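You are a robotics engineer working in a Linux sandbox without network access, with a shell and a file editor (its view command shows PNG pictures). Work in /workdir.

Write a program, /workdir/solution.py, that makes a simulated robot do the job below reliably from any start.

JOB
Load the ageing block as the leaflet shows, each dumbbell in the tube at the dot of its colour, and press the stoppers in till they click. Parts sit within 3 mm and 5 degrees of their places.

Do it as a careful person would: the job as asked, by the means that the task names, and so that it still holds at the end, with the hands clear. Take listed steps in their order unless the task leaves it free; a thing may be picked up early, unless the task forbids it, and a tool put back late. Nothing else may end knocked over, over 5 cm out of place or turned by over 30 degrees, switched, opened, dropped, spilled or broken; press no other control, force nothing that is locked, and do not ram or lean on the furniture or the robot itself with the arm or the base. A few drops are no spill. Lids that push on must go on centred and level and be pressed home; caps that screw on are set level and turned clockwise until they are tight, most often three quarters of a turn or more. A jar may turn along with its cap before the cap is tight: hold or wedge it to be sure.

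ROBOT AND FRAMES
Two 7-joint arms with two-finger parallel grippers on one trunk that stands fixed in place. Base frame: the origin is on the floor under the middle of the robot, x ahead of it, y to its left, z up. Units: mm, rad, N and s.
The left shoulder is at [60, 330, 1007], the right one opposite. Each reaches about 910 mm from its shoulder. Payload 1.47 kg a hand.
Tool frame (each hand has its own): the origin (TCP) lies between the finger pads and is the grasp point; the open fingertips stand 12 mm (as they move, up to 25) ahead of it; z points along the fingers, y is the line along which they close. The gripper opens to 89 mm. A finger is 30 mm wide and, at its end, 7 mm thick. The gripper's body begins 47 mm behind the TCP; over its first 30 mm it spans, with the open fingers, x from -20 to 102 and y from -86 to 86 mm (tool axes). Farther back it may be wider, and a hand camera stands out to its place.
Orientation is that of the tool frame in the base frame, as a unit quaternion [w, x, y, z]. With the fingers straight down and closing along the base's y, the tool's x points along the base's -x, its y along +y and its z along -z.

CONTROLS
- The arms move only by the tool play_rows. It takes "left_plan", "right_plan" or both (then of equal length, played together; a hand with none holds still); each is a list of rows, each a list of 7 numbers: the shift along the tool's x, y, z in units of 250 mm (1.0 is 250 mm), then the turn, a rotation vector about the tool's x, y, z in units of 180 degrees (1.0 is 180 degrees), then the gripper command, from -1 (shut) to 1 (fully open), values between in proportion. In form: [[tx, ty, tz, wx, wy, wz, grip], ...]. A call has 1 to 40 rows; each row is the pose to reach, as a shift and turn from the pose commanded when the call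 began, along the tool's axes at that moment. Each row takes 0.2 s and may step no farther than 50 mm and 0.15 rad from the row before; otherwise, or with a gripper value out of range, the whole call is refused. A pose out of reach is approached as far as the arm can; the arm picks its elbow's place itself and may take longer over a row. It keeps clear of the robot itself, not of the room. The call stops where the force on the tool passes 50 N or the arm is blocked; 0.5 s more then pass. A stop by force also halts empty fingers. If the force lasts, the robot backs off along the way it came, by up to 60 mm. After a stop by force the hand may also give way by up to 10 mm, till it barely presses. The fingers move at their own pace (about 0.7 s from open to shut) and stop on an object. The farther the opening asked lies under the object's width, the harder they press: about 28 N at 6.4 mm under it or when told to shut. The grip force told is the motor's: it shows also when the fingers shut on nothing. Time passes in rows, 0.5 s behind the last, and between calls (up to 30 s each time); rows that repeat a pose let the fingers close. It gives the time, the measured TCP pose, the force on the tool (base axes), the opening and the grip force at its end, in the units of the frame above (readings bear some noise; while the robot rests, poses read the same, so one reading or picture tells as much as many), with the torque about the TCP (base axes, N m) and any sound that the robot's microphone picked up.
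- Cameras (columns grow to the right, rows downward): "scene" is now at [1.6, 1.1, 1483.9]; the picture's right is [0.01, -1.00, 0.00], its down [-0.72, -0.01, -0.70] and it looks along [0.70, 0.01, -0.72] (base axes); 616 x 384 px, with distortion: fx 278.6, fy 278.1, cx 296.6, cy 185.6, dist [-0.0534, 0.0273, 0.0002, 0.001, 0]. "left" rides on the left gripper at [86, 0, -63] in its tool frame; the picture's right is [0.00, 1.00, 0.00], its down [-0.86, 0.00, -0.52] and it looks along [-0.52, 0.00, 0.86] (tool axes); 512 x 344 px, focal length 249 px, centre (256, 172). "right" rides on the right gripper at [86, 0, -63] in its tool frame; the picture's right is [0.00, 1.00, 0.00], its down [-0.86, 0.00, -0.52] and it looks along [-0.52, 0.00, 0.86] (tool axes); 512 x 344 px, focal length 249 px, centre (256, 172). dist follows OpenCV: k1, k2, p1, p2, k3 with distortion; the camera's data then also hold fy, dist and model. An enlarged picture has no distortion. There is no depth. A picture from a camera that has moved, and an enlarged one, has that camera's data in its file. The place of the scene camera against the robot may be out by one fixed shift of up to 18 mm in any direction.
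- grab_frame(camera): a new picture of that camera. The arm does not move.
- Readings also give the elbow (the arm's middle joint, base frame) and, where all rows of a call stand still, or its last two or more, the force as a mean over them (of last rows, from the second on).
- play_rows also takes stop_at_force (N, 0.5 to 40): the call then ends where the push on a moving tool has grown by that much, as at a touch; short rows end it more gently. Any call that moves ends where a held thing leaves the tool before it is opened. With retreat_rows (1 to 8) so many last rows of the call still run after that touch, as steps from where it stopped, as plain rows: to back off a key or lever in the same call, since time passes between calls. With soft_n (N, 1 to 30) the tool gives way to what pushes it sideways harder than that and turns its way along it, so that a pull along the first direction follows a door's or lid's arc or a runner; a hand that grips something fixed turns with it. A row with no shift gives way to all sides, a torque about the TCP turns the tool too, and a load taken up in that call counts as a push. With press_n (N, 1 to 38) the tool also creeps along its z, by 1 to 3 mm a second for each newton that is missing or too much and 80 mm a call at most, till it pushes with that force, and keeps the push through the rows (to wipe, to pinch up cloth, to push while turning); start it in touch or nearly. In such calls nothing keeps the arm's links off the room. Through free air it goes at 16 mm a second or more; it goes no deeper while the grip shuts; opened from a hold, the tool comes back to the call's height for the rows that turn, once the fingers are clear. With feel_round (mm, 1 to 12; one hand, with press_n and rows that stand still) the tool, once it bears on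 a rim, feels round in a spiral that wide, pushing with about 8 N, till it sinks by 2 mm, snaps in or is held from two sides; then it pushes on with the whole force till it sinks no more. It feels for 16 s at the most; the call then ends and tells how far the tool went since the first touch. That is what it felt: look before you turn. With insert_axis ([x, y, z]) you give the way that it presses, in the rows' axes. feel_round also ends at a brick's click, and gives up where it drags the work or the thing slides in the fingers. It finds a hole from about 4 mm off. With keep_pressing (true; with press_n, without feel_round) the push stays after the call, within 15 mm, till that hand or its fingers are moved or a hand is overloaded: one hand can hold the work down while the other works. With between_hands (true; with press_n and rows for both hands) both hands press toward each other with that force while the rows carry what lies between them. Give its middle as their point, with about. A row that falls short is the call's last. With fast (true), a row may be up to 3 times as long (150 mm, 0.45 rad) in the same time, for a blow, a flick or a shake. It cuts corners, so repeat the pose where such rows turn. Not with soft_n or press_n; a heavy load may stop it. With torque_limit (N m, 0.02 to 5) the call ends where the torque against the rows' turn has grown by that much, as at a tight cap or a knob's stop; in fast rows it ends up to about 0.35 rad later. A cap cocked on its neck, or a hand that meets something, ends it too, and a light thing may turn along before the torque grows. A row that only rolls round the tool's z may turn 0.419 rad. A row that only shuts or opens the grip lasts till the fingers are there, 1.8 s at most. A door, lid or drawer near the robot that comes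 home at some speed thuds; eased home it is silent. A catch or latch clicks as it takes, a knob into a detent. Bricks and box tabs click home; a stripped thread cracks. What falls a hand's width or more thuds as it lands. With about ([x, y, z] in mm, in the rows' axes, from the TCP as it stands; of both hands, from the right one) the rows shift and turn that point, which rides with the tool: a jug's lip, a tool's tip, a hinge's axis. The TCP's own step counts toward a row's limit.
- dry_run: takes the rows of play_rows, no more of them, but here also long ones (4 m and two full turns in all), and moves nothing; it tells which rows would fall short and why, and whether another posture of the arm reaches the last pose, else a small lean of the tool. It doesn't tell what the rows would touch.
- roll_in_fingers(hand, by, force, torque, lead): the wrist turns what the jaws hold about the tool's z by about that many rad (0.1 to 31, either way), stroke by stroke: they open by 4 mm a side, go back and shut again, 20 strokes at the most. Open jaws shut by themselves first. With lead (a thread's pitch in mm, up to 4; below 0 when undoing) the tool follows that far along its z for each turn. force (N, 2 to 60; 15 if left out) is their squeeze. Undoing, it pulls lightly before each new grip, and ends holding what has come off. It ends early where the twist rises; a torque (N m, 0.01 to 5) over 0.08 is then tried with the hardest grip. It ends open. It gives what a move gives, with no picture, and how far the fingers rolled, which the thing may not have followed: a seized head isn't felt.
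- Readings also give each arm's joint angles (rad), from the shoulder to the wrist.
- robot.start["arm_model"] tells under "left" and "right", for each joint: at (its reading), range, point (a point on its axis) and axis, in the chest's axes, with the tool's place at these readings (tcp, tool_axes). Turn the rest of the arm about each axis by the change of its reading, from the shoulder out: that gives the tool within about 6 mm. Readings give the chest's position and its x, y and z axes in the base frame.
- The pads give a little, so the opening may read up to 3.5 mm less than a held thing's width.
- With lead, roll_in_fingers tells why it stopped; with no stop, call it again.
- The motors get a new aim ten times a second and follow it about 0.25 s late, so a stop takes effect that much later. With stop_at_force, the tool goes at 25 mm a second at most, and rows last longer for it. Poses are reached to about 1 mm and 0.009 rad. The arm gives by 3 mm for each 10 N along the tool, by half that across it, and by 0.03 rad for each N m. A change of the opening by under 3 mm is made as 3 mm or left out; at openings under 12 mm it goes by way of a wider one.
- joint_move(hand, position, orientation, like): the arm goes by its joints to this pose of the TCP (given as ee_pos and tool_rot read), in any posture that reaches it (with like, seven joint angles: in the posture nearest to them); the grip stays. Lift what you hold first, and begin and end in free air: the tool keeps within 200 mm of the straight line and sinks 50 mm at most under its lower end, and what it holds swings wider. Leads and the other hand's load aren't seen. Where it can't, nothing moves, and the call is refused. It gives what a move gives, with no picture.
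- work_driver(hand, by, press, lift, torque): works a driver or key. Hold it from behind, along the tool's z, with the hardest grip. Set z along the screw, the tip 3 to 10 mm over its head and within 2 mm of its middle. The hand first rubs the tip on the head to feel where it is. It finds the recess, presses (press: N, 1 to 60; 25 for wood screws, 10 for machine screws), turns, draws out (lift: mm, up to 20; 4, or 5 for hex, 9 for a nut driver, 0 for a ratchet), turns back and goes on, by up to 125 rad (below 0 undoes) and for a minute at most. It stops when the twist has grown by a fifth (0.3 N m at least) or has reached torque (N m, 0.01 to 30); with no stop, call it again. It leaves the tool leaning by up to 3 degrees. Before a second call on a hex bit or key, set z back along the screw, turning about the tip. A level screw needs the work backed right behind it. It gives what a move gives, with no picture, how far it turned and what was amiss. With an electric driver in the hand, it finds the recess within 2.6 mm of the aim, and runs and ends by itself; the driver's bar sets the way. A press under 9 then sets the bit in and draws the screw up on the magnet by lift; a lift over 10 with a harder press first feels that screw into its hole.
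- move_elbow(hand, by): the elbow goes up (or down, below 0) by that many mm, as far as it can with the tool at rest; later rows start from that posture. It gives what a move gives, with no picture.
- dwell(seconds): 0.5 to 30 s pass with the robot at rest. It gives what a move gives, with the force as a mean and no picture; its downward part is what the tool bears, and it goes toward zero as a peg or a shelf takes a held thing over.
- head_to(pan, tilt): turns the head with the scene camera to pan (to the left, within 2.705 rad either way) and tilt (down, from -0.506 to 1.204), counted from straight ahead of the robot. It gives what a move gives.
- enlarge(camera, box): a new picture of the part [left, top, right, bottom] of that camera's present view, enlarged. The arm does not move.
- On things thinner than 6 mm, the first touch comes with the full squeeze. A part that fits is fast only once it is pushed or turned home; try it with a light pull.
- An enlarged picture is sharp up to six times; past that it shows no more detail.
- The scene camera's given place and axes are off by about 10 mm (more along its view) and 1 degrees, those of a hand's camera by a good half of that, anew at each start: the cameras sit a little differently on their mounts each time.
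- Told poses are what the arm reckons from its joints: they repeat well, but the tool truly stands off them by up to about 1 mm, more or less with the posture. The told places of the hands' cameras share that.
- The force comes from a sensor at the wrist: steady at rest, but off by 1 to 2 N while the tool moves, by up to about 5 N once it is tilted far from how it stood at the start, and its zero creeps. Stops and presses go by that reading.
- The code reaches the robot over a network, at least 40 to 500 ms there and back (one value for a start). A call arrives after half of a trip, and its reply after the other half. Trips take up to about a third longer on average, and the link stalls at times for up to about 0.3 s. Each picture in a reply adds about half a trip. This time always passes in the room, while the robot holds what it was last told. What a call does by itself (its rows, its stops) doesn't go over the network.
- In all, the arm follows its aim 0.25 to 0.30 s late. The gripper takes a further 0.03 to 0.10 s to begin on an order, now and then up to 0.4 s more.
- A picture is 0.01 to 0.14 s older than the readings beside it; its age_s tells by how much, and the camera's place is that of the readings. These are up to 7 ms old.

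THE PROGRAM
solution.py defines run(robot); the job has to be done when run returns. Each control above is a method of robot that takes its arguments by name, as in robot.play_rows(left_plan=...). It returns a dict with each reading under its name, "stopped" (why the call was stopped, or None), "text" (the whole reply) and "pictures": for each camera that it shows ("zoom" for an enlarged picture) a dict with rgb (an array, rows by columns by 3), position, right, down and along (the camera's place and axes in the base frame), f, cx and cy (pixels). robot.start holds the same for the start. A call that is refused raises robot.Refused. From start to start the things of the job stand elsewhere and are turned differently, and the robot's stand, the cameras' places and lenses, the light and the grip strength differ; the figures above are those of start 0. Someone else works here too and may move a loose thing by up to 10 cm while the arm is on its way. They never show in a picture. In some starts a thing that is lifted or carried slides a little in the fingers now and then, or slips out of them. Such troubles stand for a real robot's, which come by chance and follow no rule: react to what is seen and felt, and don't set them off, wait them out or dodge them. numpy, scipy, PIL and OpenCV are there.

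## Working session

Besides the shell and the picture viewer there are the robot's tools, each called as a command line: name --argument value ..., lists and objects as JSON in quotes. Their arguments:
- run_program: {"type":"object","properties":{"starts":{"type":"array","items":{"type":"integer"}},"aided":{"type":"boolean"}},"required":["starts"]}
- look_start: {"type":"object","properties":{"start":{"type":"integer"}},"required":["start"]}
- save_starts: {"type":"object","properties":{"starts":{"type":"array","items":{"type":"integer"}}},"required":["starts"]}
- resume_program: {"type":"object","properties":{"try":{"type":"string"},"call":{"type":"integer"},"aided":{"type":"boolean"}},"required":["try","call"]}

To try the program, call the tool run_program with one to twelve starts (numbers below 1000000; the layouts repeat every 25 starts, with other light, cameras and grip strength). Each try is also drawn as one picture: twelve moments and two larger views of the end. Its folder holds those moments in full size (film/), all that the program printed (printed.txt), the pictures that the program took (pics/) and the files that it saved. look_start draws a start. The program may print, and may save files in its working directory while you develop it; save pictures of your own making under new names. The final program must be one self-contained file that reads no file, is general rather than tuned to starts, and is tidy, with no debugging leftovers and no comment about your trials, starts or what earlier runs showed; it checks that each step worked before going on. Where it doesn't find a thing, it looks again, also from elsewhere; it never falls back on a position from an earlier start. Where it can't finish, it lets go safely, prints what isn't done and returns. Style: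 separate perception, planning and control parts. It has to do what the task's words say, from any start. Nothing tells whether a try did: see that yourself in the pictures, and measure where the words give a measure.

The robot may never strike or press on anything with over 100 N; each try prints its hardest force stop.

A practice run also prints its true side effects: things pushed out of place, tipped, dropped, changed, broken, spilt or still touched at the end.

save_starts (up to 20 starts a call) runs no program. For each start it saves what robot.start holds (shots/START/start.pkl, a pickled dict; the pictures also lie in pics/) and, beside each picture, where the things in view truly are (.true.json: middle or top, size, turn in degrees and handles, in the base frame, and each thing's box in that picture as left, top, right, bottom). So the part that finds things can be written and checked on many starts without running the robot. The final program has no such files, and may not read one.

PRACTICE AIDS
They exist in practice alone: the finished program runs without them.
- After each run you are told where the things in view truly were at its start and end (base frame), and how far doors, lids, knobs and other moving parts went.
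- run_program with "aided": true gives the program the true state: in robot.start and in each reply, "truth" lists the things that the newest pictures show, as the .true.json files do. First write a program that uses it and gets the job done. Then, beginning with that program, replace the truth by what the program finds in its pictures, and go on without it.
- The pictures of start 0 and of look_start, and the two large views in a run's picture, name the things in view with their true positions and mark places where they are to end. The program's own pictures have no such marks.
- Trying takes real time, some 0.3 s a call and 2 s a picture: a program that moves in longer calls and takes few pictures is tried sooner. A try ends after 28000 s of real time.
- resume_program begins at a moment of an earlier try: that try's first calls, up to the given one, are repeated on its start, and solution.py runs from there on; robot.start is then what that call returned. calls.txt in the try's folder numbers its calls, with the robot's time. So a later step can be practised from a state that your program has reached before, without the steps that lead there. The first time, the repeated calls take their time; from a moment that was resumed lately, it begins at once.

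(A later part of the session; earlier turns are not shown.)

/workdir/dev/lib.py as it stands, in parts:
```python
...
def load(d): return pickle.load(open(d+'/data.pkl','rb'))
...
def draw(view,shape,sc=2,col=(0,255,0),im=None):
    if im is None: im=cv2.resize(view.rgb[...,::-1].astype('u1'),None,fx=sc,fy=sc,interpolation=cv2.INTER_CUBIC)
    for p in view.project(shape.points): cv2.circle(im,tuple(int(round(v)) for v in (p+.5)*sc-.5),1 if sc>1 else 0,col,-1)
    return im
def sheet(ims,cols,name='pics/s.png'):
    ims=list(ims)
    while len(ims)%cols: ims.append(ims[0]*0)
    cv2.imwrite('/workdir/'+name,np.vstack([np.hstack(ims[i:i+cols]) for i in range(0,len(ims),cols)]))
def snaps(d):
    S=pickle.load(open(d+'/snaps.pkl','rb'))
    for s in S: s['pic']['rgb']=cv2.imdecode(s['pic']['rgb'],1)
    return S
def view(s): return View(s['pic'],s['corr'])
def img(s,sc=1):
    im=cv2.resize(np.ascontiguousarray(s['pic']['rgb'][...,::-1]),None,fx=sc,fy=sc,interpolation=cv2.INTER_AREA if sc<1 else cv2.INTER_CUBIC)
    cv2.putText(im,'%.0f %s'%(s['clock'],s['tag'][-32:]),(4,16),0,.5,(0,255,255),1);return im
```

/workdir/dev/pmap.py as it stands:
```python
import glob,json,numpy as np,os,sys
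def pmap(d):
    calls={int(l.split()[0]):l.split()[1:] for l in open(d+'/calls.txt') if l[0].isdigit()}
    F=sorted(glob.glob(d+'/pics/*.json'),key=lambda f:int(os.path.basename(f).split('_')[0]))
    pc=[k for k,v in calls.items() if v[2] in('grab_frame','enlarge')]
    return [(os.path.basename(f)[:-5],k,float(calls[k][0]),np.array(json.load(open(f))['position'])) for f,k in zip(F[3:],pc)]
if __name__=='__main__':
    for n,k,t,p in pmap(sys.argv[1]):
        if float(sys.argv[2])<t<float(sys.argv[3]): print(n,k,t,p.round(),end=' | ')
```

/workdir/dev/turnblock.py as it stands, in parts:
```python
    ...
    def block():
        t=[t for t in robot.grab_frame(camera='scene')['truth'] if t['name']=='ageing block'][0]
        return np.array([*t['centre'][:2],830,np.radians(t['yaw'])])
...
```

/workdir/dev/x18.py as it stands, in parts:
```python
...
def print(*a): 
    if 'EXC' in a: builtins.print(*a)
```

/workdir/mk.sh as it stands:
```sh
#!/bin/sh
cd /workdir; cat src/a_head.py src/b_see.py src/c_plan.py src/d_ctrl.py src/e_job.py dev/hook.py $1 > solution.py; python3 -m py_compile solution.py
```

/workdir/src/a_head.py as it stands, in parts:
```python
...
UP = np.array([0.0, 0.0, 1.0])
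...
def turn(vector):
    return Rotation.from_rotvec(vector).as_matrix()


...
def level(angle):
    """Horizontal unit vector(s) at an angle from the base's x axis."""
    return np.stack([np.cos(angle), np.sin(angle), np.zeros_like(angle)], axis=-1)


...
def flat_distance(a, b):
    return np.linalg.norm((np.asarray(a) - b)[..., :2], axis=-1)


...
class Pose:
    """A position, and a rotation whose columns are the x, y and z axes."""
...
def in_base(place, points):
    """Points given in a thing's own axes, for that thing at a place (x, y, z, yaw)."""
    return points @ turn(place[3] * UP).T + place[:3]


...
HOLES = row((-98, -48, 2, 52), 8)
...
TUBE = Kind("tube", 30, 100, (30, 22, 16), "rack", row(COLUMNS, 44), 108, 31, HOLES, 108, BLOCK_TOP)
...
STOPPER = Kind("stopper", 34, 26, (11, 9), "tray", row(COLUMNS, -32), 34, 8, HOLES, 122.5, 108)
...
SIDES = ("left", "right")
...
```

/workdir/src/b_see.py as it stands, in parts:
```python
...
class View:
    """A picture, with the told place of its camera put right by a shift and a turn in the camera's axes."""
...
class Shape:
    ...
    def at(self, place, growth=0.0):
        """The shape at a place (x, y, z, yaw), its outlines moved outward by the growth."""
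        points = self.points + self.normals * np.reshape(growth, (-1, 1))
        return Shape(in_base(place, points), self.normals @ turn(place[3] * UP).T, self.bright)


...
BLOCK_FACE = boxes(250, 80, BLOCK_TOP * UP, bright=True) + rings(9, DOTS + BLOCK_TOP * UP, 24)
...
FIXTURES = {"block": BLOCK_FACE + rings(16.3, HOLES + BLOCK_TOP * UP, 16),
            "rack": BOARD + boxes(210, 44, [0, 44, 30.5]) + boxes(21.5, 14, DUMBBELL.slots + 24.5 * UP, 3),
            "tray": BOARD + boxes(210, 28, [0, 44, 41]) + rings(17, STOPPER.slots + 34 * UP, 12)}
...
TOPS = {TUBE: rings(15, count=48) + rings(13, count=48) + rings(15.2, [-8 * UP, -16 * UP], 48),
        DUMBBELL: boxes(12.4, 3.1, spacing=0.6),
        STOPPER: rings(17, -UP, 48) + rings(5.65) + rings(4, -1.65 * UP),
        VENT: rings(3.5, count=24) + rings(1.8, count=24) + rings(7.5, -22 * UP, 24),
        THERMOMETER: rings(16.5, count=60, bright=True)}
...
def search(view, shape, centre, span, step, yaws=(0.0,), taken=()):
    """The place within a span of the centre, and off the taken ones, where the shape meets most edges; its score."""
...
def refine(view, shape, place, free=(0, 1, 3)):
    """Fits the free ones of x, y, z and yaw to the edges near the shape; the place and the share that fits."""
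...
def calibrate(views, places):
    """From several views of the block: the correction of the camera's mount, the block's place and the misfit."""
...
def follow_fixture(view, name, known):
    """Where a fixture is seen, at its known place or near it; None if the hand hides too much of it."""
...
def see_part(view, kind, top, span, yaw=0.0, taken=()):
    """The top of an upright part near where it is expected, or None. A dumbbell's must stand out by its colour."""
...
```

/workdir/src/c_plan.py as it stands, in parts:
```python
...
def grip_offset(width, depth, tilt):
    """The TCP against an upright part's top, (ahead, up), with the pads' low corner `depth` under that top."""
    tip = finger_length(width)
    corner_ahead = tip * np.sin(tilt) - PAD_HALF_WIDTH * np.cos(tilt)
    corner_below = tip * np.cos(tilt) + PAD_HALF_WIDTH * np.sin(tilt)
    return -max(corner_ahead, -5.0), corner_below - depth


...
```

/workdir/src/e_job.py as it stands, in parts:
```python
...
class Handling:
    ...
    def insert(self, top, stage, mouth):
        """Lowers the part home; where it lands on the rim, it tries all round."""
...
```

resume_program --try "088_start21" --call 510 --aided true

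```text
start 21: the program ran to its end; ended at 903 s after 3 calls; force stops 0; side effects: ta stopper0 is still touched; picture: runs/090_start21/film.png
truly, at the start (base frame, mm): ageing block middle [695.0, -60.0, 855.0], turned -109.0 degrees; ageing tube middle [740.0, 324.0, 888.0], turned -109.0 degrees; small dumbbell middle [631.0, 248.0, 875.0], turned -109.0 degrees; vent pipe middle [686.0, -262.0, 873.0], turned -103.0 degrees; ageing tube middle [723.0, 273.0, 888.0], turned -109.0 degrees; small dumbbell middle [666.0, 350.0, 875.0], turned -109.0 degrees; vent pipe middle [676.0, -305.0, 873.0], turned -103.0 degrees; ageing tube middle [705.0, 222.0, 888.0], turned -109.0 degrees; small dumbbell middle [613.0, 197.0, 875.0], turned -109.0 degrees; vent pipe middle [666.0, -348.0, 873.0], turned -103.0 degrees; ageing tube middle [688.0, 171.0, 888.0], turned -109.0 degrees; small dumbbell middle [648.0, 299.0, 875.0], turned -109.0 degrees; vent pipe middle [656.0, -390.0, 873.0], turned -103.0 degrees; dial thermometer middle [646.0, -434.0, 875.0], turned -103.0 degrees; stopper middle [610.0, -254.0, 851.0], turned -103.0 degrees; stopper middle [598.0, -306.0, 851.0], turned -103.0 degrees
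truly, at the end (base frame, mm): ageing block middle [695.0, -60.0, 855.0], turned -109.0 degrees; ageing tube middle [734.0, 29.0, 888.0], turned -124.0 degrees; vent pipe middle [686.0, -262.0, 873.0], turned -103.0 degrees; ageing tube middle [717.0, -17.0, 888.0], turned -109.0 degrees; small dumbbell middle [718.0, -18.0, 879.0], turned -109.0 degrees; vent pipe middle [676.0, -305.0, 873.0], turned -103.0 degrees; ageing tube middle [702.0, -65.0, 888.0], turned -104.0 degrees; small dumbbell middle [703.0, -66.0, 879.0], turned -109.0 degrees; vent pipe middle [666.0, -348.0, 873.0], turned -103.0 degrees; ageing tube middle [686.0, -112.0, 888.0], turned -120.0 degrees; vent pipe middle [656.0, -390.0, 873.0], turned -103.0 degrees; dial thermometer middle [646.0, -434.0, 875.0], turned -103.0 degrees; stopper middle [734.0, 29.0, 939.0], turned -98.0 degrees; stopper middle [598.0, -306.0, 851.0], turned -103.0 degrees; stopper middle [585.0, -359.0, 851.0], turned -103.0 degrees; leaflet middle [917.0, 19.0, 963.0], turned -87.0 degrees
clock: 902.1 | left_ee_pos: [429.4, 379.9, 1171.5] | left_tool_rot: [-0.001, 0.964, 0.0, 0.267] | left_contact_force: [0.8, -0.4, 0.2] | left_mean force: [0.9, -0.48, -0.02] | left_torque: [0.05, 0.12, 0.03] | left_opening: 88.9 | left_finger_force: 0.1 | left_joint angles: [-0.03, -0.742, -0.098, 2.286, -0.007, 1.059, -0.119] | left_elbow: [-100.1, 330.1, 1258.1] | right_ee_pos: [734.1, 28.0, 982.1] | right_tool_rot: [-0.065, 0.937, 0.205, 0.276] | right_contact_force: [-0.8, -0.9, 21.3] | right_mean force: [-0.88, -0.79, 21.35] | right_torque: [0.06, -0.27, 0.01] | right_opening: 14.3 | right_finger_force: 0.1 | right_joint 
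ng block (695.0, -60.0, 855.0) 0 -109.0; ing tube (734.0, 29.0, 888.0) 0 -124.0; dumbbell (739.0, 29.0, 879.0) 7 -108.0; ing tube (717.0, -17.0, 888.0) 0 -109.0; dumbbell (718.0, -18.0, 879.0) 0 -109.0; ing tube (702.0, -65.0, 888.0) 0 -104.0; dumbbell (703.0, -66.0, 879.0) 0 -109.0; ing tube (686.0, -112.0, 888.0) 0 -120.0; dumbbell (686.0, -113.0, 879.0) 0 -109.0; stopper (734.0, 29.0, 939.0) 0 -98.0; stopper (598.0, -306.0, 851.0) 0 -103.0; stopper (585.0, -359.0, 851.0) 0 -103.0;
```

resume_program --try "088_start21" --call 501 --aided true

```text
start 21: the program ran to its end; ended at 883 s after 3 calls; force stops 0; side effects: none; picture: runs/091_start21/film.png
truly, at the start (base frame, mm): ageing block middle [695.0, -60.0, 855.0], turned -109.0 degrees; ageing tube middle [740.0, 324.0, 888.0], turned -109.0 degrees; small dumbbell middle [631.0, 248.0, 875.0], turned -109.0 degrees; vent pipe middle [686.0, -262.0, 873.0], turned -103.0 degrees; ageing tube middle [723.0, 273.0, 888.0], turned -109.0 degrees; small dumbbell middle [666.0, 350.0, 875.0], turned -109.0 degrees; vent pipe middle [676.0, -305.0, 873.0], turned -103.0 degrees; ageing tube middle [705.0, 222.0, 888.0], turned -109.0 degrees; small dumbbell middle [613.0, 197.0, 875.0], turned -109.0 degrees; vent pipe middle [666.0, -348.0, 873.0], turned -103.0 degrees; ageing tube middle [688.0, 171.0, 888.0], turned -109.0 degrees; small dumbbell middle [648.0, 299.0, 875.0], turned -109.0 degrees; vent pipe middle [656.0, -390.0, 873.0], turned -103.0 degrees; dial thermometer middle [646.0, -434.0, 875.0], turned -103.0 degrees; stopper middle [610.0, -254.0, 851.0], turned -103.0 degrees; stopper middle [598.0, -306.0, 851.0], turned -103.0 degrees
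truly, at the end (base frame, mm): ageing block middle [695.0, -60.0, 855.0], turned -109.0 degrees; ageing tube middle [734.0, 30.0, 888.0], turned -124.0 degrees; vent pipe middle [686.0, -262.0, 873.0], turned -103.0 degrees; ageing tube middle [717.0, -17.0, 888.0], turned -109.0 degrees; small dumbbell middle [718.0, -18.0, 879.0], turned -109.0 degrees; vent pipe middle [676.0, -305.0, 873.0], turned -103.0 degrees; ageing tube middle [702.0, -65.0, 888.0], turned -104.0 degrees; small dumbbell middle [703.0, -66.0, 879.0], turned -109.0 degrees; vent pipe middle [666.0, -348.0, 873.0], turned -103.0 degrees; ageing tube middle [686.0, -112.0, 888.0], turned -120.0 degrees; small dumbbell middle [686.0, -113.0, 879.0], turned -109.0 degrees; vent pipe middle [656.0, -390.0, 873.0], turned -103.0 degrees; stopper middle [735.0, 29.0, 940.0], turned -98.0 degrees; stopper middle [598.0, -306.0, 851.0], turned -103.0 degrees; stopper middle [585.0, -359.0, 851.0], turned -103.0 degrees; leaflet middle [917.0, 19.0, 963.0], turned -87.0 degrees
clock: 881.4 | left_ee_pos: [430.0, 380.0, 1171.2] | left_tool_rot: [-0.001, 0.964, 0.0, 0.266] | left_contact_force: [0.9, -0.4, 0.1] | left_mean force: [0.74, -0.47, -0.09] | left_torque: [0.07, 0.12, 0.03] | left_opening: 88.9 | left_finger_force: 0.1 | left_joint angles: [-0.03, -0.742, -0.098, 2.286, -0.007, 1.059, -0.119] | left_elbow: [-100.1, 330.1, 1258.1] | right_ee_pos: [735.2, 28.4, 986.3] | right_tool_rot: [-0.061, 0.941, 0.206, 0.259] | right_contact_force: [-1.2, -0.9, -0.5] | right_mean force: [-1.27, -0.77, -0.42] | right_torque: [0.1, -0.22, 0.01] | right_opening: 14.1 | right_finger_force: 0.1 | right_joint 
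ng block (695.0, -60.0, 855.0) 0 -109.0; ing tube (734.0, 30.0, 888.0) 0 -124.0; dumbbell (739.0, 29.0, 879.0) 7 -108.0; ing tube (717.0, -17.0, 888.0) 0 -109.0; dumbbell (718.0, -18.0, 879.0) 0 -109.0; ing tube (702.0, -65.0, 888.0) 0 -104.0; dumbbell (703.0, -66.0, 879.0) 0 -109.0; ing tube (686.0, -112.0, 888.0) 0 -120.0; dumbbell (686.0, -113.0, 879.0) 0 -109.0; stopper (735.0, 29.0, 940.0) 0 -98.0; stopper (598.0, -306.0, 851.0) 0 -103.0; stopper (585.0, -359.0, 851.0) 0 -103.0;
```

```bash
cd /workdir && cat > dev/probe.py <<'EOF'
# dev: resumed anywhere; tells the truth about dumbbells, tubes and stoppers as the cameras show them
def run(robot):
    s=robot.start;print(s['right_ee_pos'],s['right_contact_force'],s['right_opening'],s.get('stopped'))
    seen={}
    for cam in ('right','left','scene'):
        for t in robot.grab_frame(camera=cam)['truth']:
            if t['name'] in('small dumbbell','ageing tube','stopper') and flat_distance(t['centre'],np.array([734,29,0]))<15: seen[t['name'],tuple(t['centre'])]=t
    for (n,c),t in seen.items(): print(n[-8:],c,t['tilt'],t['yaw'],end='; ')
EOF
./mk.sh dev/probe.py
```

```text
(no output)
```

resume_program --try "088_start21" --call 492 --aided true

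```text
start 21: the program ran to its end; ended at 866 s after 3 calls; force stops 0; side effects: ta stopper0 is still touched; picture: runs/092_start21/film.png
truly, at the start (base frame, mm): ageing block middle [695.0, -60.0, 855.0], turned -109.0 degrees; ageing tube middle [740.0, 324.0, 888.0], turned -109.0 degrees; small dumbbell middle [631.0, 248.0, 875.0], turned -109.0 degrees; vent pipe middle [686.0, -262.0, 873.0], turned -103.0 degrees; ageing tube middle [723.0, 273.0, 888.0], turned -109.0 degrees; small dumbbell middle [666.0, 350.0, 875.0], turned -109.0 degrees; vent pipe middle [676.0, -305.0, 873.0], turned -103.0 degrees; ageing tube middle [705.0, 222.0, 888.0], turned -109.0 degrees; small dumbbell middle [613.0, 197.0, 875.0], turned -109.0 degrees; vent pipe middle [666.0, -348.0, 873.0], turned -103.0 degrees; ageing tube middle [688.0, 171.0, 888.0], turned -109.0 degrees; small dumbbell middle [648.0, 299.0, 875.0], turned -109.0 degrees; vent pipe middle [656.0, -390.0, 873.0], turned -103.0 degrees; dial thermometer middle [646.0, -434.0, 875.0], turned -103.0 degrees; stopper middle [610.0, -254.0, 851.0], turned -103.0 degrees; stopper middle [598.0, -306.0, 851.0], turned -103.0 degrees
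truly, at the end (base frame, mm): ageing block middle [695.0, -60.0, 855.0], turned -109.0 degrees; ageing tube middle [735.0, 30.0, 888.0], turned -124.0 degrees; small dumbbell middle [735.0, 31.0, 879.0], turned -109.0 degrees; vent pipe middle [686.0, -262.0, 873.0], turned -103.0 degrees; ageing tube middle [717.0, -17.0, 888.0], turned -109.0 degrees; small dumbbell middle [718.0, -18.0, 879.0], turned -109.0 degrees; vent pipe middle [676.0, -305.0, 873.0], turned -103.0 degrees; ageing tube middle [702.0, -65.0, 888.0], turned -104.0 degrees; vent pipe middle [666.0, -348.0, 873.0], turned -103.0 degrees; ageing tube middle [686.0, -112.0, 888.0], turned -120.0 degrees; vent pipe middle [656.0, -390.0, 873.0], turned -103.0 degrees; dial thermometer middle [646.0, -434.0, 875.0], turned -103.0 degrees; stopper middle [735.0, 27.0, 962.0], turned -97.0 degrees; stopper middle [598.0, -306.0, 851.0], turned -103.0 degrees; stopper middle [585.0, -359.0, 851.0], turned -103.0 degrees; leaflet middle [917.0, 19.0, 963.0], turned -87.0 degrees
[735.4, 27.8, 993.2] [-1.4, -0.8, -0.5] 34.1 None
ing tube (735.0, 30.0, 888.0) 0 -124.0; dumbbell (735.0, 31.0, 879.0) 0 -109.0; stopper (735.0, 27.0, 962.0) 0 -97.0;
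```

```bash
cd /workdir && python3 dev/pmap.py runs/088_start21 700 960; echo; cat dev/lib.py; python3 dev/pmap.py runs/088_start21 0 200 | tr '|' '\n' | head -40
```

```text
434_right 386 714.5 [ 719.  -19. 1108.] | 435_zoom 387 715.1 [ 719.  -19. 1108.] | 440_right 392 720.9 [ 721.  -20. 1107.] | 441_zoom 393 721.5 [ 721.  -20. 1107.] | 448_left 400 733.4 [ 666.  234. 1158.] | 453_zoom 404 737.5 [ 670.  233. 1063.] | 465_left 416 753.9 [ 774.   16. 1141.] | 466_zoom 417 754.5 [ 774.   15. 1141.] | 487_left 437 795.4 [ 735.   28. 1106.] | 488_zoom 438 796.0 [ 735.   28. 1106.] | 493_left 443 801.9 [ 735.   29. 1106.] | 494_zoom 444 802.6 [ 735.   29. 1106.] | 499_left 449 808.4 [ 735.   28. 1107.] | 500_zoom 450 809.0 [ 735.   28. 1106.] | 505_left 455 814.6 [ 735.   28. 1108.] | 506_zoom 456 815.2 [ 735.   28. 1108.] | 514_right 463 829.8 [ 618. -254. 1160.] | 518_zoom 467 833.5 [ 651. -243. 1013.] | 533_right 482 854.1 [ 773.   45. 1092.] | 537_right 486 857.7 [ 718.   21. 1105.] | 567_zoom 514 913.3 [ 774.   44. 1107.] | 572_right 519 919.4 [ 720.  -19. 1108.] | 573_zoom 520 920.0 [ 720.  -19. 1108.] | 578_right 525 925.8 [ 721.  -20. 1110.] | 579_zoom 526 926.4 [ 721.  -20. 1110.] | 585_right 532 937.8 [ 597. -309. 1162.] | 589_zoom 536 941.9 [ 625. -297. 1017.] | 
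import pickle,glob,sys,time
for f in ('a_head','b_see','c_plan'): exec(open(f'/workdir/src/{f}.py').read())
np.set_printoptions(precision=2,suppress=True,linewidth=220)
def log(*a): pass
def load(d): return pickle.load(open(d+'/data.pkl','rb'))
def tr(T,n): return sorted([t for t in T if t['name']==n and t['centre'][1]<620],key=lambda t:-t['centre'][1])
def draw(view,shape,sc=2,col=(0,255,0),im=None):
    if im is None: im=cv2.resize(view.rgb[...,::-1].astype('u1'),None,fx=sc,fy=sc,interpolation=cv2.INTER_CUBIC)
    for p in view.project(shape.points): cv2.circle(im,tuple(int(round(v)) for v in (p+.5)*sc-.5),1 if sc>1 else 0,col,-1)
    return im
def sheet(ims,cols,name='pics/s.png'):
    ims=list(ims)
    while len(ims)%cols: ims.append(ims[0]*0)
    cv2.imwrite('/workdir/'+name,np.vstack([np.hstack(ims[i:i+cols]) for i in range(0,len(ims),cols)]))
def snaps(d):
    S=pickle.load(open(d+'/snaps.pkl','rb'))
    for s in S: s['pic']['rgb']=cv2.imdecode(s['pic']['rgb'],1)
    return S
def view(s): return View(s['pic'],s['corr'])
def img(s,sc=1):
    im=cv2.resize(np.ascontiguousarray(s['pic']['rgb'][...,::-1]),None,fx=sc,fy=sc,interpolation=cv2.INTER_AREA if sc<1 else cv2.INTER_CUBIC)
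    cv2.putText(im,'%.0f %s'%(s['clock'],s['tag'][-32:]),(4,16),0,.5,(0,255,255),1);return im
010_left 8 16.6 [ 629.   96. 1297.] 
 014_left 11 23.4 [ 701.  -57. 1119.] 
 017_left 14 26.6 [ 672. -108. 1120.] 
 021_left 17 30.2 [ 653. -137. 1100.] 
 025_left 20 34.4 [ 700.  -57. 1120.] 
 028_left 23 38.4 [ 660.  -32. 1115.] 
 032_left 26 44.1 [ 702.  -56. 1119.] 
 036_left 29 48.2 [ 747.   25. 1101.] 
 039_left 32 51.8 [ 731.   -4. 1120.] 
 043_left 35 55.2 [ 657.  -32. 1159.] 
 051_right 41 67.5 [ 698.  -62. 1124.] 
 054_right 44 70.5 [ 722. -116. 1121.] 
 058_right 47 75.6 [ 736. -145. 1101.] 
 062_right 50 80.0 [ 697.  -63. 1121.] 
 066_right 53 84.2 [ 653.  -82. 1115.] 
 069_right 56 88.3 [ 696.  -61. 1120.] 
 073_right 59 93.9 [ 656.   22. 1102.] 
 077_right 62 97.6 [ 671.   -7. 1121.] 
 080_right 65 100.9 [ 652.  -83. 1160.] 
 088_right 71 111.4 [ 642. -343. 1161.] 
 096_left 77 123.2 [ 641.  217. 1161.] 
 099_left 80 128.2 [ 673.  261. 1160.] 
 103_left 83 133.1 [ 674.  261. 1159.] 
 111_right 89 146.4 [ 697.  -62. 1162.] 
 118_left 95 166.1 [ 714.  159. 1181.] 
 123_zoom 99 170.4 [ 715.  160. 1091.] 
 140_left 114 196.2 [ 712. -129. 1111.] 
 
```

```bash
cd /workdir && cat > dev/recal.py <<'EOF'
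# offline: pictures and camera calibration of an unaided run
exec(open('/workdir/dev/lib.py').read())
import json,os
sys.path.insert(0,'/workdir/dev')
from pmap import pmap
def pic(d,n):
    j=json.load(open(f'{d}/pics/{n}.json'));j['rgb']=cv2.imread(f'{d}/pics/{n}.png')[...,::-1].copy();return j
def recal(d,block):
    f=d+'/cal.pkl'
    if os.path.exists(f): return pickle.load(open(f,'rb'))
    P=pmap(d);out={}
    for side in SIDES:
        names=[n for n,k,t,p in P[1:19] if n.endswith(side)];views,places=[],[]
        for n in names:
            v=View(pic(d,n))
            rough=search(v,FIXTURES['block'],block[:3],35,2,block[3]+np.radians(np.arange(-6,7,2)))[0]
            place,share=refine(v,BLOCK_FACE,rough,free=(0,1,2,3))
            if share>.6: views.append(v);places.append(place)
        out[side]=calibrate(views,places)
    pickle.dump(out,open(f,'wb'));return out
EOF
cat > /tmp/a.py <<'EOF'
exec(open('/workdir/dev/recal.py').read())
d='runs/088_start21';B=np.array([695,-60,830,np.radians(-109)]);C=recal(d,B);print(C)
def log(*a): print(*a)
B[2]=np.mean([C[s][1][2] for s in SIDES]);B[[0,1,3]]=C['right'][1][[0,1,3]]
ims=[]
for a,b in (('487_left','488_zoom'),('493_left','494_zoom'),('499_left','500_zoom'),('505_left','506_zoom')):
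    v=View(pic(d,a),C['left'][0]);p=follow_fixture(v,'block',B);print(a,p)
    z=View(pic(d,b),C['left'][0]);top=in_base(p,HOLES[0]+108*UP);s=see_part(z,TUBE,top,6);print('top',top,'seen',s)
    ims.append(draw(z,TOPS[TUBE].at(np.r_[s if s is not None else top,0]),1))
for a in ('533_right','537_right'):
    v=View(pic(d,a),C['right'][0]);p=follow_fixture(v,'block',B);print(a,p,None if p is None else in_base(p,HOLES[0]+108*UP))
    ims.append(draw(v,FIXTURES['block'].at(B if p is None else p),1))
sheet([cv2.resize(i,(512,344)) for i in ims],3)
EOF
python3 /tmp/a.py
```

```text
{'left': (array([ 2.52,  3.2 , -6.29, -0.  , -0.  ,  0.  ]), array([695.27, -60.59, 829.48,  -1.9 ]), np.float64(0.07032311132672578)), 'right': (array([ 1.82, -0.57, 11.05, -0.01,  0.01, -0.01]), array([696.64, -61.24, 831.53,  -1.9 ]), np.float64(0.07573369370044147))}
  track block [-0.95  0.77  0.   -0.  ] 1.10/1.10 0.92
487_left [695.69 -60.47 830.5   -1.9 ]
  locate tube [ 0.2  -0.42  0.  ] 0.90 0.45
top [734.61  29.83 938.5 ] seen [734.81  29.4  938.5 ]
  track block [-0.93  0.98  0.   -0.  ] 1.11/1.11 0.91
493_left [695.71 -60.26 830.5   -1.9 ]
  locate tube [ 0.19 -0.61  0.  ] 0.92 0.46
top [734.66  30.03 938.5 ] seen [734.85  29.42 938.5 ]
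  track block [-1.16  0.95  0.   -0.  ] 1.12/1.12 0.93
499_left [695.48 -60.29 830.5   -1.9 ]
  locate tube [ 0.09 -0.46  0.  ] 0.90 0.47
top [734.39  30.02 938.5 ] seen [734.48  29.56 938.5 ]
  track block [-1.14  0.83  0.   -0.  ] 1.12/1.12 0.92
505_left [695.5  -60.41 830.5   -1.9 ]
  locate tube [ 0.16 -0.49  0.  ] 0.92 0.65
top [734.45  29.88 938.5 ] seen [734.6   29.39 938.5 ]
  track block [-0.13 -0.68  0.   -0.  ] 0.34/0.34 0.33
533_right None None
  track block [-0.05 -0.12  0.   -0.  ] 0.84/0.84 0.68
537_right [696.59 -61.36 830.5   -1.9 ] [735.56  28.92 938.5 ]
```

View /workdir/pics/s.png

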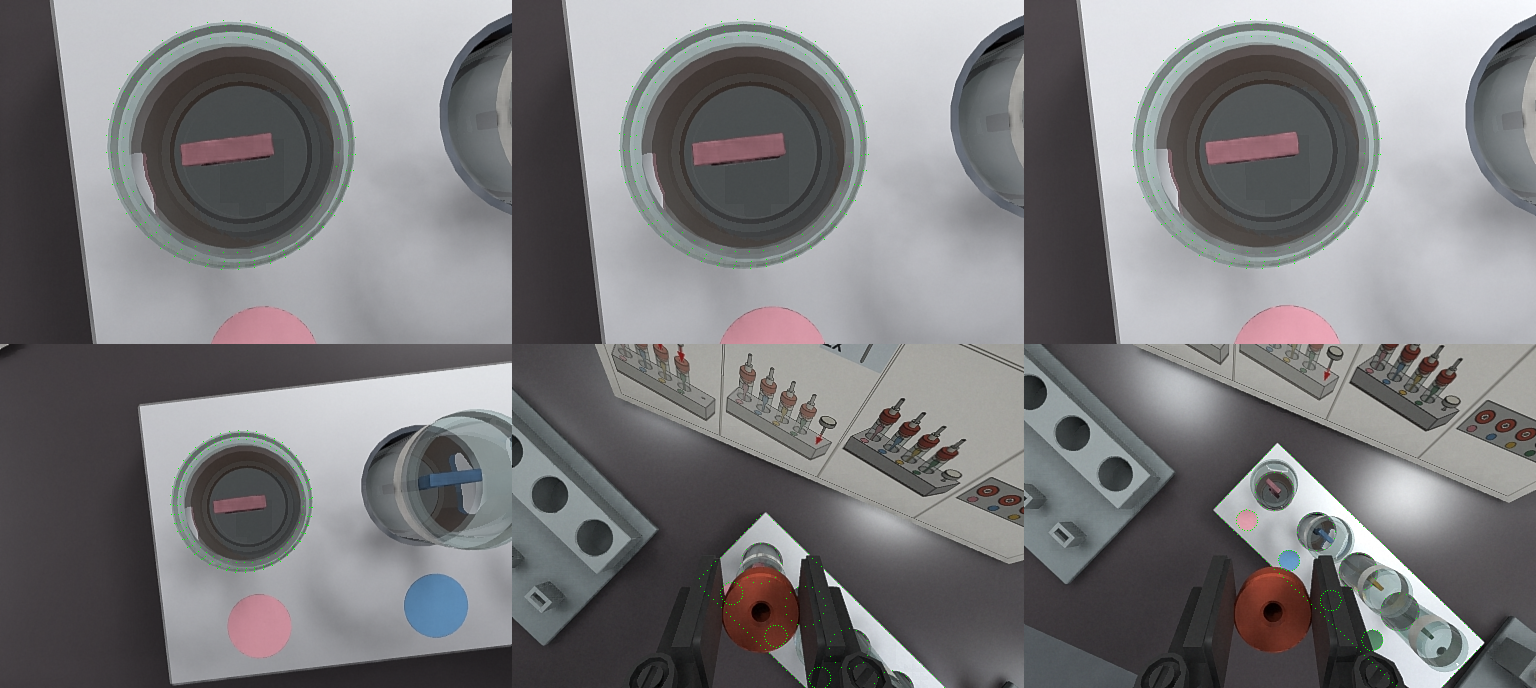

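```bash
cd /workdir && cat dev/fing.py | head -30; ls runs | tr '\n' ' ' | cut -c1-3000; echo; ls -la runs/*/snaps.pkl | awk '$5>20000000{print $9,int($5/1e6)}' | tr '\n' ' '
```

```text
import pickle,sys,cv2,numpy as np
sys.path.insert(0,'dev')
from base0 import *
out=pickle.load(open(sys.argv[1]+'/fing.pkl','rb'))
ims=[]
for last,p in out:
    if p['f']<300: continue
    R=mat(last['left_tool_rot']);P=np.array(last['left_ee_pos'])
    C=np.column_stack([p['right'],p['down'],p['along']])
    side=len(ims)==5
    zz,yy=np.meshgrid(np.arange(-120,50,.3),np.arange(-90,90,.3) if not side else np.arange(-60,120,.3))
    X=P+zz[...,None]*R[:,2]+yy[...,None]*R[:,0 if side else 1]
    c=(X-p['position'])@C
    im=cv2.remap(p['rgb'],(c[...,0]/c[...,2]*p['f']+p['cx']).astype('f4'),(c[...,1]/c[...,2]*p['f']+p['cy']).astype('f4'),cv2.INTER_CUBIC)
    im=(255*(im/255.)**.55).astype('u1')
    for k in range(0,600,1):
        pass
    for z in range(-120,50,10): cv2.line(im,(int((z+120)/.3),0),(int((z+120)/.3),600),(255,0,0) if z==0 else (0,160,0),1)
    for y in range(0,180,10): cv2.line(im,(0,int(y/.3)),(600,int(y/.3)),(255,0,0) if y==(60 if side else 90) else (0,160,0),1)
    cv2.putText(im,str(last['left_opening']),(10,30),0,1,(255,255,0),2)
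    ims.append(im[...,::-1])
cv2.imwrite('pics/s.png',np.vstack([np.hstack(ims[:3]),np.hstack(ims[3:])]))
002_start0 003_start0 004_start0 005_start0 006_start0 007_start1 007_start10 007_start11 007_start2 007_start3 007_start4 007_start5 007_start6 007_start7 007_start8 007_start9 008_start3 009_start2 010_start2 011_start11 012_start9 013_start5 013_start9 014_start0 014_start1 014_start3 014_start4 014_start5 014_start6 014_start7 014_start8 015_start9 016_start9 017_start10 017_start11 017_start25 017_start26 017_start27 017_start28 017_start29 017_start32 017_start33 018_start30 018_start34 019_start30 019_start34 020_start30 020_start34 021_start34 022_start34 023_start34 024_start34 025_start50 025_start51 025_start52 025_start53 025_start54 025_start56 025_start57 025_start58 025_start60 025_start61 026_start51 027_start51 028_start56 029_start56 030_start56 031_start50 031_start54 031_start56 031_start61 032_start50 033_start75 033_start76 033_start78 033_start79 033_start81 033_start86 034_start100 034_start101 034_start102 034_start103 034_start104 034_start105 034_start106 034_start107 034_start108 034_start109 034_start110 034_start111 035_start125 035_start127 036_start150 036_start152 037_start108 038_start12 038_start13 038_start14 038_start15 038_start16 039_start12 040_start15 041_start12 042_start12 043_start15 044_start15 045_start105 046_start105 047_start105 048_start111 049_start111 050_start106 051_start106 052_start111 053_start111 054_start111 055_start111 056_start111 057_start111 058_start111 059_start111 060_start126 060_start127 060_start128 060_start129 060_start130 060_start131 060_start132 060_start133 061_start128 062_start128 063_start128 064_start128 065_start128 066_start128 067_start128 068_start128 069_start130 070_start133 071_start130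 072_start133 073_start111 074_start105 075_start106 076_start132 077_start132 078_start12 079_start132 080_start12 081_start12 082_start126 083_start126 084_start130 085_start129 086_start12 087_start17 087_start18 087_start19 087_start20 088_start21 088_start22 088_start23 088_start24 089_start21 089_start22 090_start21 091_start21 092_start21 

runs/019_start30/snaps.pkl 22 runs/019_start34/snaps.pkl 24 runs/020_start30/snaps.pkl 27 runs/020_start34/snaps.pkl 30 runs/025_start50/snaps.pkl 34 runs/025_start51/snaps.pkl 50 runs/025_start52/snaps.pkl 29 runs/025_start53/snaps.pkl 32 runs/025_start54/snaps.pkl 50 runs/025_start56/snaps.pkl 36 runs/025_start57/snaps.pkl 33 runs/025_start58/snaps.pkl 46 runs/025_start60/snaps.pkl 29 runs/025_start61/snaps.pkl 62 runs/031_start50/snaps.pkl 37 runs/031_start54/snaps.pkl 46 runs/031_start56/snaps.pkl 40 runs/031_start61/snaps.pkl 45 runs/033_start75/snaps.pkl 38 runs/033_start76/snaps.pkl 33 runs/033_start78/snaps.pkl 33 runs/033_start79/snaps.pkl 47 runs/033_start81/snaps.pkl 41 runs/033_start86/snaps.pkl 38 runs/034_start100/snaps.pkl 40 runs/034_start101/snaps.pkl 36 runs/034_start102/snaps.pkl 33 runs/034_start103/snaps.pkl 37 runs/034_start104/snaps.pkl 40 runs/034_start105/snaps.pkl 39 runs/034_start106/snaps.pkl 38 runs/034_start107/snaps.pkl 44 runs/034_start108/snaps.pkl 33 runs/034_start109/snaps.pkl 40 runs/034_start110/snaps.pkl 33 runs/034_start111/snaps.pkl 33 runs/035_start125/snaps.pkl 40 runs/035_start127/snaps.pkl 43 runs/036_start150/snaps.pkl 33 runs/036_start152/snaps.pkl 33 runs/058_start111/snaps.pkl 47 runs/059_start111/snaps.pkl 21 runs/060_start126/snaps.pkl 37 runs/060_start127/snaps.pkl 45 runs/060_start128/snaps.pkl 47 runs/060_start129/snaps.pkl 42 runs/060_start130/snaps.pkl 38 runs/060_start131/snaps.pkl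 34 runs/060_start132/snaps.pkl 39 runs/060_start133/snaps.pkl 39 runs/080_start12/snaps.pkl 23 runs/084_start130/snaps.pkl 41 runs/089_start21/snaps.pkl 32 runs/089_start22/snaps.pkl 42 
```

```bash
cd /workdir && cat > dev/t_side.py <<'EOF'
exec(open('/workdir/dev/lib.py').read())
for d in sys.argv[1:]:
    S=pickle.load(open(d+'/snaps.pkl','rb'));o=[]
    for s in S:
        if 'load:stop' in s['tag'] and s['tag'].endswith('follow') and 31<s['w']<35.5:
            s['pic']['rgb']=cv2.imdecode(s['pic']['rgb'],1);v=view(s);P=Pose(*s['pose']);h=P.heading
            tilt=np.arccos(-P.axes[2,2]);a,u=grip_offset(34,11,tilt);top=P.position-a*level(h)-u*UP
            rough,score=search(v,TOPS[STOPPER],top,6,.4);pl,share=refine(v,TOPS[STOPPER],rough,free=(0,1,2))
            R=turn(h*UP);T=[t for t in s['truth'] if t['name']=='stopper' and np.linalg.norm(t['centre']-top)<25]
            B=[t for t in s['truth'] if t['name']=='ageing block']
            e=None
            p=follow_fixture(v,'block',s['places']['block'])
            if T and B and p is not None:
                k=np.argmin([flat_distance(in_base(p,H),top) for H in HOLES]);tb=np.r_[B[0]['centre'][:2],830,p[3]]
                e=((T[0]['centre']-top)-(in_base(tb,HOLES[k])-in_base(p,HOLES[k])))@R
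            o.append('%s t%.0f img(%.1f %.1f %.1f)%s'%(s['side'][0],np.degrees(tilt),*((pl[:3]-top)@R),'' if e is None else ' true(%.1f %.1f)'%tuple(e[:2])))
    print(d[5:],' | '.join(o))
EOF
python3 dev/t_side.py runs/034_start10* runs/034_start11* runs/060* runs/089*
```

```text
034_start100 l t31 img(-1.5 -0.9 -1.4) | l t31 img(-1.2 -0.8 -1.0) | l t31 img(-1.3 -0.5 -1.7) true(-1.1 0.1) | l t31 img(-1.2 -0.7 -2.1) true(0.0 -0.7) | l t40 img(-1.0 -0.5 -1.2)
034_start101 l t31 img(-0.7 0.7 -1.5) | l t31 img(-0.5 0.2 -1.2) true(-0.4 -0.3) | l t31 img(-0.5 0.7 -1.9) true(0.4 1.1) | l t40 img(0.1 0.6 -3.5) | r t40 img(0.7 0.4 -1.0) true(1.0 0.2)
034_start102 r t31 img(-1.2 -0.9 -1.8) true(0.0 -0.5) | l t31 img(-1.4 -0.7 -3.1) true(-0.4 -0.8) | l t40 img(-1.0 -0.9 -2.8) true(-0.6 -0.7) | r t40 img(-0.9 -0.8 -1.5) true(-1.3 -2.0)
034_start103 r t31 img(0.3 -0.4 0.2) true(0.6 -0.5) | l t40 img(-0.7 0.2 -2.1) | l t40 img(-1.1 2.0 -1.9) true(-0.4 1.6) | l t40 img(-0.5 0.4 -1.2) | r t40 img(-0.3 -0.2 -1.3) true(-0.2 -0.3)
034_start104 r t31 img(-1.0 -0.5 1.8) | l t40 img(-0.2 -0.4 -2.0) true(-0.0 -0.2) | r t31 img(-2.4 -0.8 -2.2) true(-1.2 -0.5) | r t31 img(-3.5 -1.0 -2.8) | r t31 img(-2.6 -0.8 -1.7) true(-0.9 -0.9)
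034_start105 l t31 img(-1.0 0.4 -1.7) true(-0.2 -0.2) | l t40 img(0.0 0.8 -2.1) true(0.4 1.3) | r t40 img(-0.6 -1.3 -2.0) | r t48 img(-0.6 -1.4 5.9)
034_start106 r t40 img(-0.9 -0.6 -1.6) | r t40 img(-0.6 -0.3 -0.5) true(-1.1 -1.0) | r t31 img(-0.4 -0.6 0.0) | r t31 img(-0.2 -0.4 1.2) true(-0.7 -0.8) | r t31 img(-0.5 -0.2 -0.5) | r t31 img(-0.3 -0.1 0.4)
034_start107 r t40 img(-0.5 1.6 -1.4) | r t40 img(-0.1 1.5 -0.7) true(0.8 1.4) | r t31 img(-1.1 1.3 -4.0) | r t31 img(-0.6 1.8 -2.3) true(0.7 1.4) | r t31 img(-2.0 2.0 -4.3) | r t40 img(0.3 1.1 -2.0)
034_start108 r t32 img(-1.0 0.2 -1.5) true(-0.2 0.3) | r t31 img(1.2 0.1 0.9) true(1.7 0.0) | l t31 img(-0.8 0.2 -1.8) true(-0.1 1.2) | l t31 img(-1.1 0.3 -2.2) true(-0.6 0.7)
034_start109 l t31 img(-0.5 0.6 -1.1) | l t31 img(-1.8 0.3 -1.3) true(-1.6 0.2) | l t31 img(-0.5 0.5 -0.8) true(-0.8 0.9) | l t31 img(-0.3 0.2 -0.4) true(0.0 -0.0)
034_start110 r t31 img(0.1 -0.6 0.2) true(0.2 -0.1) | r t40 img(-0.3 0.2 -0.7) | r t40 img(-0.0 -0.2 0.7) true(0.4 0.1) | r t40 img(-0.7 0.3 -0.0) | r t40 img(-1.0 -0.1 -1.1)
034_start111 l t40 img(-1.2 0.3 -3.9) | l t40 img(-1.1 -0.1 -4.0) true(-1.1 -0.7) | l t31 img(-2.4 -0.2 -5.8) true(-0.7 0.0) | r t31 img(-0.4 -1.0 1.3) | r t31 img(-0.9 -1.0 -0.1)
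060_start126 l t31 img(-1.9 -0.5 -1.7) | l t31 img(-1.6 -0.8 -1.8) true(-0.5 -1.7) | l t31 img(-1.5 -0.7 -2.2) | l t31 img(-1.2 -0.8 -2.0) true(-0.1 -1.8) | l t37 img(-1.0 -0.8 -2.1) | r t40 img(-0.1 -1.4 -0.0)
060_start127 l t37 img(-1.1 0.5 -4.1) | l t37 img(-0.8 0.3 -4.1) true(-0.4 -0.1) | l t31 img(-1.4 0.1 -2.4) true(-1.0 -0.3) | r t37 img(0.3 0.1 0.3) true(0.7 -0.3) | r t55 img(0.5 -0.7 -1.2) true(0.2 -1.1)
060_start128 l t34 img(-2.4 -1.1 -3.8) | l t34 img(-2.0 -0.9 -2.4) true(-0.4 -1.4) | r t34 img(1.2 -1.6 -0.0) | r t34 img(1.8 -1.2 1.6) true(1.7 -1.6) | r t37 img(1.4 -1.1 0.4) true(1.6 -1.6) | r t37 img(-0.1 -1.7 1.2) true(0.2 -2.2)
060_start129 l t37 img(-0.4 0.1 -1.0) | l t37 img(-0.3 -0.1 -0.2) true(-0.6 -0.5) | r t40 img(-0.6 -0.6 -2.2) | r t25 img(-4.4 0.5 -3.4) true(-2.1 0.0) | r t25 img(-2.5 0.2 -4.2) | r t25 img(-2.6 0.8 -4.6)
060_start130 l t31 img(0.2 -0.6 0.1) true(0.3 -0.6) | l t40 img(-0.4 -0.7 -1.7) true(-0.1 -1.0) | r t40 img(-1.8 -0.5 -1.8) | r t40 img(-0.8 -0.2 -0.8) true(-0.1 -0.3)
060_start131 r t34 img(-0.3 -0.6 -2.2) | r t34 img(0.6 -0.8 -1.2) true(0.8 -1.4) | r t31 img(0.8 -1.0 -0.5) | r t31 img(0.9 -0.9 0.5) true(0.8 -1.4) | r t31 img(-0.8 -0.7 -1.9) | r t31 img(-0.4 -1.0 -1.1)
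060_start132 r t37 img(0.2 0.4 -1.2) | r t37 img(1.0 0.0 0.4) true(1.6 0.1) | r t31 img(-0.7 0.4 -0.4) true(-0.2 0.1) | r t34 img(-1.1 -0.2 -2.9) true(-0.1 -0.5)
060_start133 r t31 img(0.3 -1.0 1.8) true(-0.5 -0.7) | r t31 img(-0.1 -1.1 0.1) true(-0.1 -0.0) | l t31 img(0.0 0.7 -1.8) true(-0.6 0.8) | l t34 img(0.1 0.8 -3.1) true(0.5 1.2)
089_start21 r t31 img(0.1 -1.4 1.7) | r t31 img(-0.0 -1.3 1.8) true(-0.1 -1.1) | r t37 img(-0.5 -1.4 -0.0) | r t37 img(-0.1 -1.4 1.3) true(0.2 -2.0) | r t37 img(-0.9 -1.6 -1.7) | r t37 img(-1.8 -1.3 -0.3)
089_start22 r t31 img(0.1 1.2 -0.4) | r t31 img(0.2 1.2 0.2) true(0.4 1.1) | r t31 img(-0.7 1.3 -0.6) true(-0.5 1.4) | r t31 img(-0.2 1.1 -0.2) | r t34 img(0.4 0.9 -0.7)
```

```bash
cd /workdir && cat > /tmp/a.py <<'EOF'
exec(open('/workdir/dev/lib.py').read())
ims=[]
for d in ('runs/060_start128','runs/089_start22','runs/034_start107'):
    S=[s for s in pickle.load(open(d+'/snaps.pkl','rb')) if s['tag'].endswith('calibrate') and s['side']=='right']
    I=np.array([cv2.imdecode(s['pic']['rgb'],1)[...,::-1] for s in S]).astype('f4')
    for im in (I[0],I.mean(0)):
        im=(255*(im/255.)**.6).astype('u1')[170:,90:422]
        ims.append(cv2.resize(im,None,fx=2.2,fy=2.2,interpolation=cv2.INTER_CUBIC))
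sheet(ims,2)
EOF
python3 /tmp/a.py
```

```text
(no output)
```

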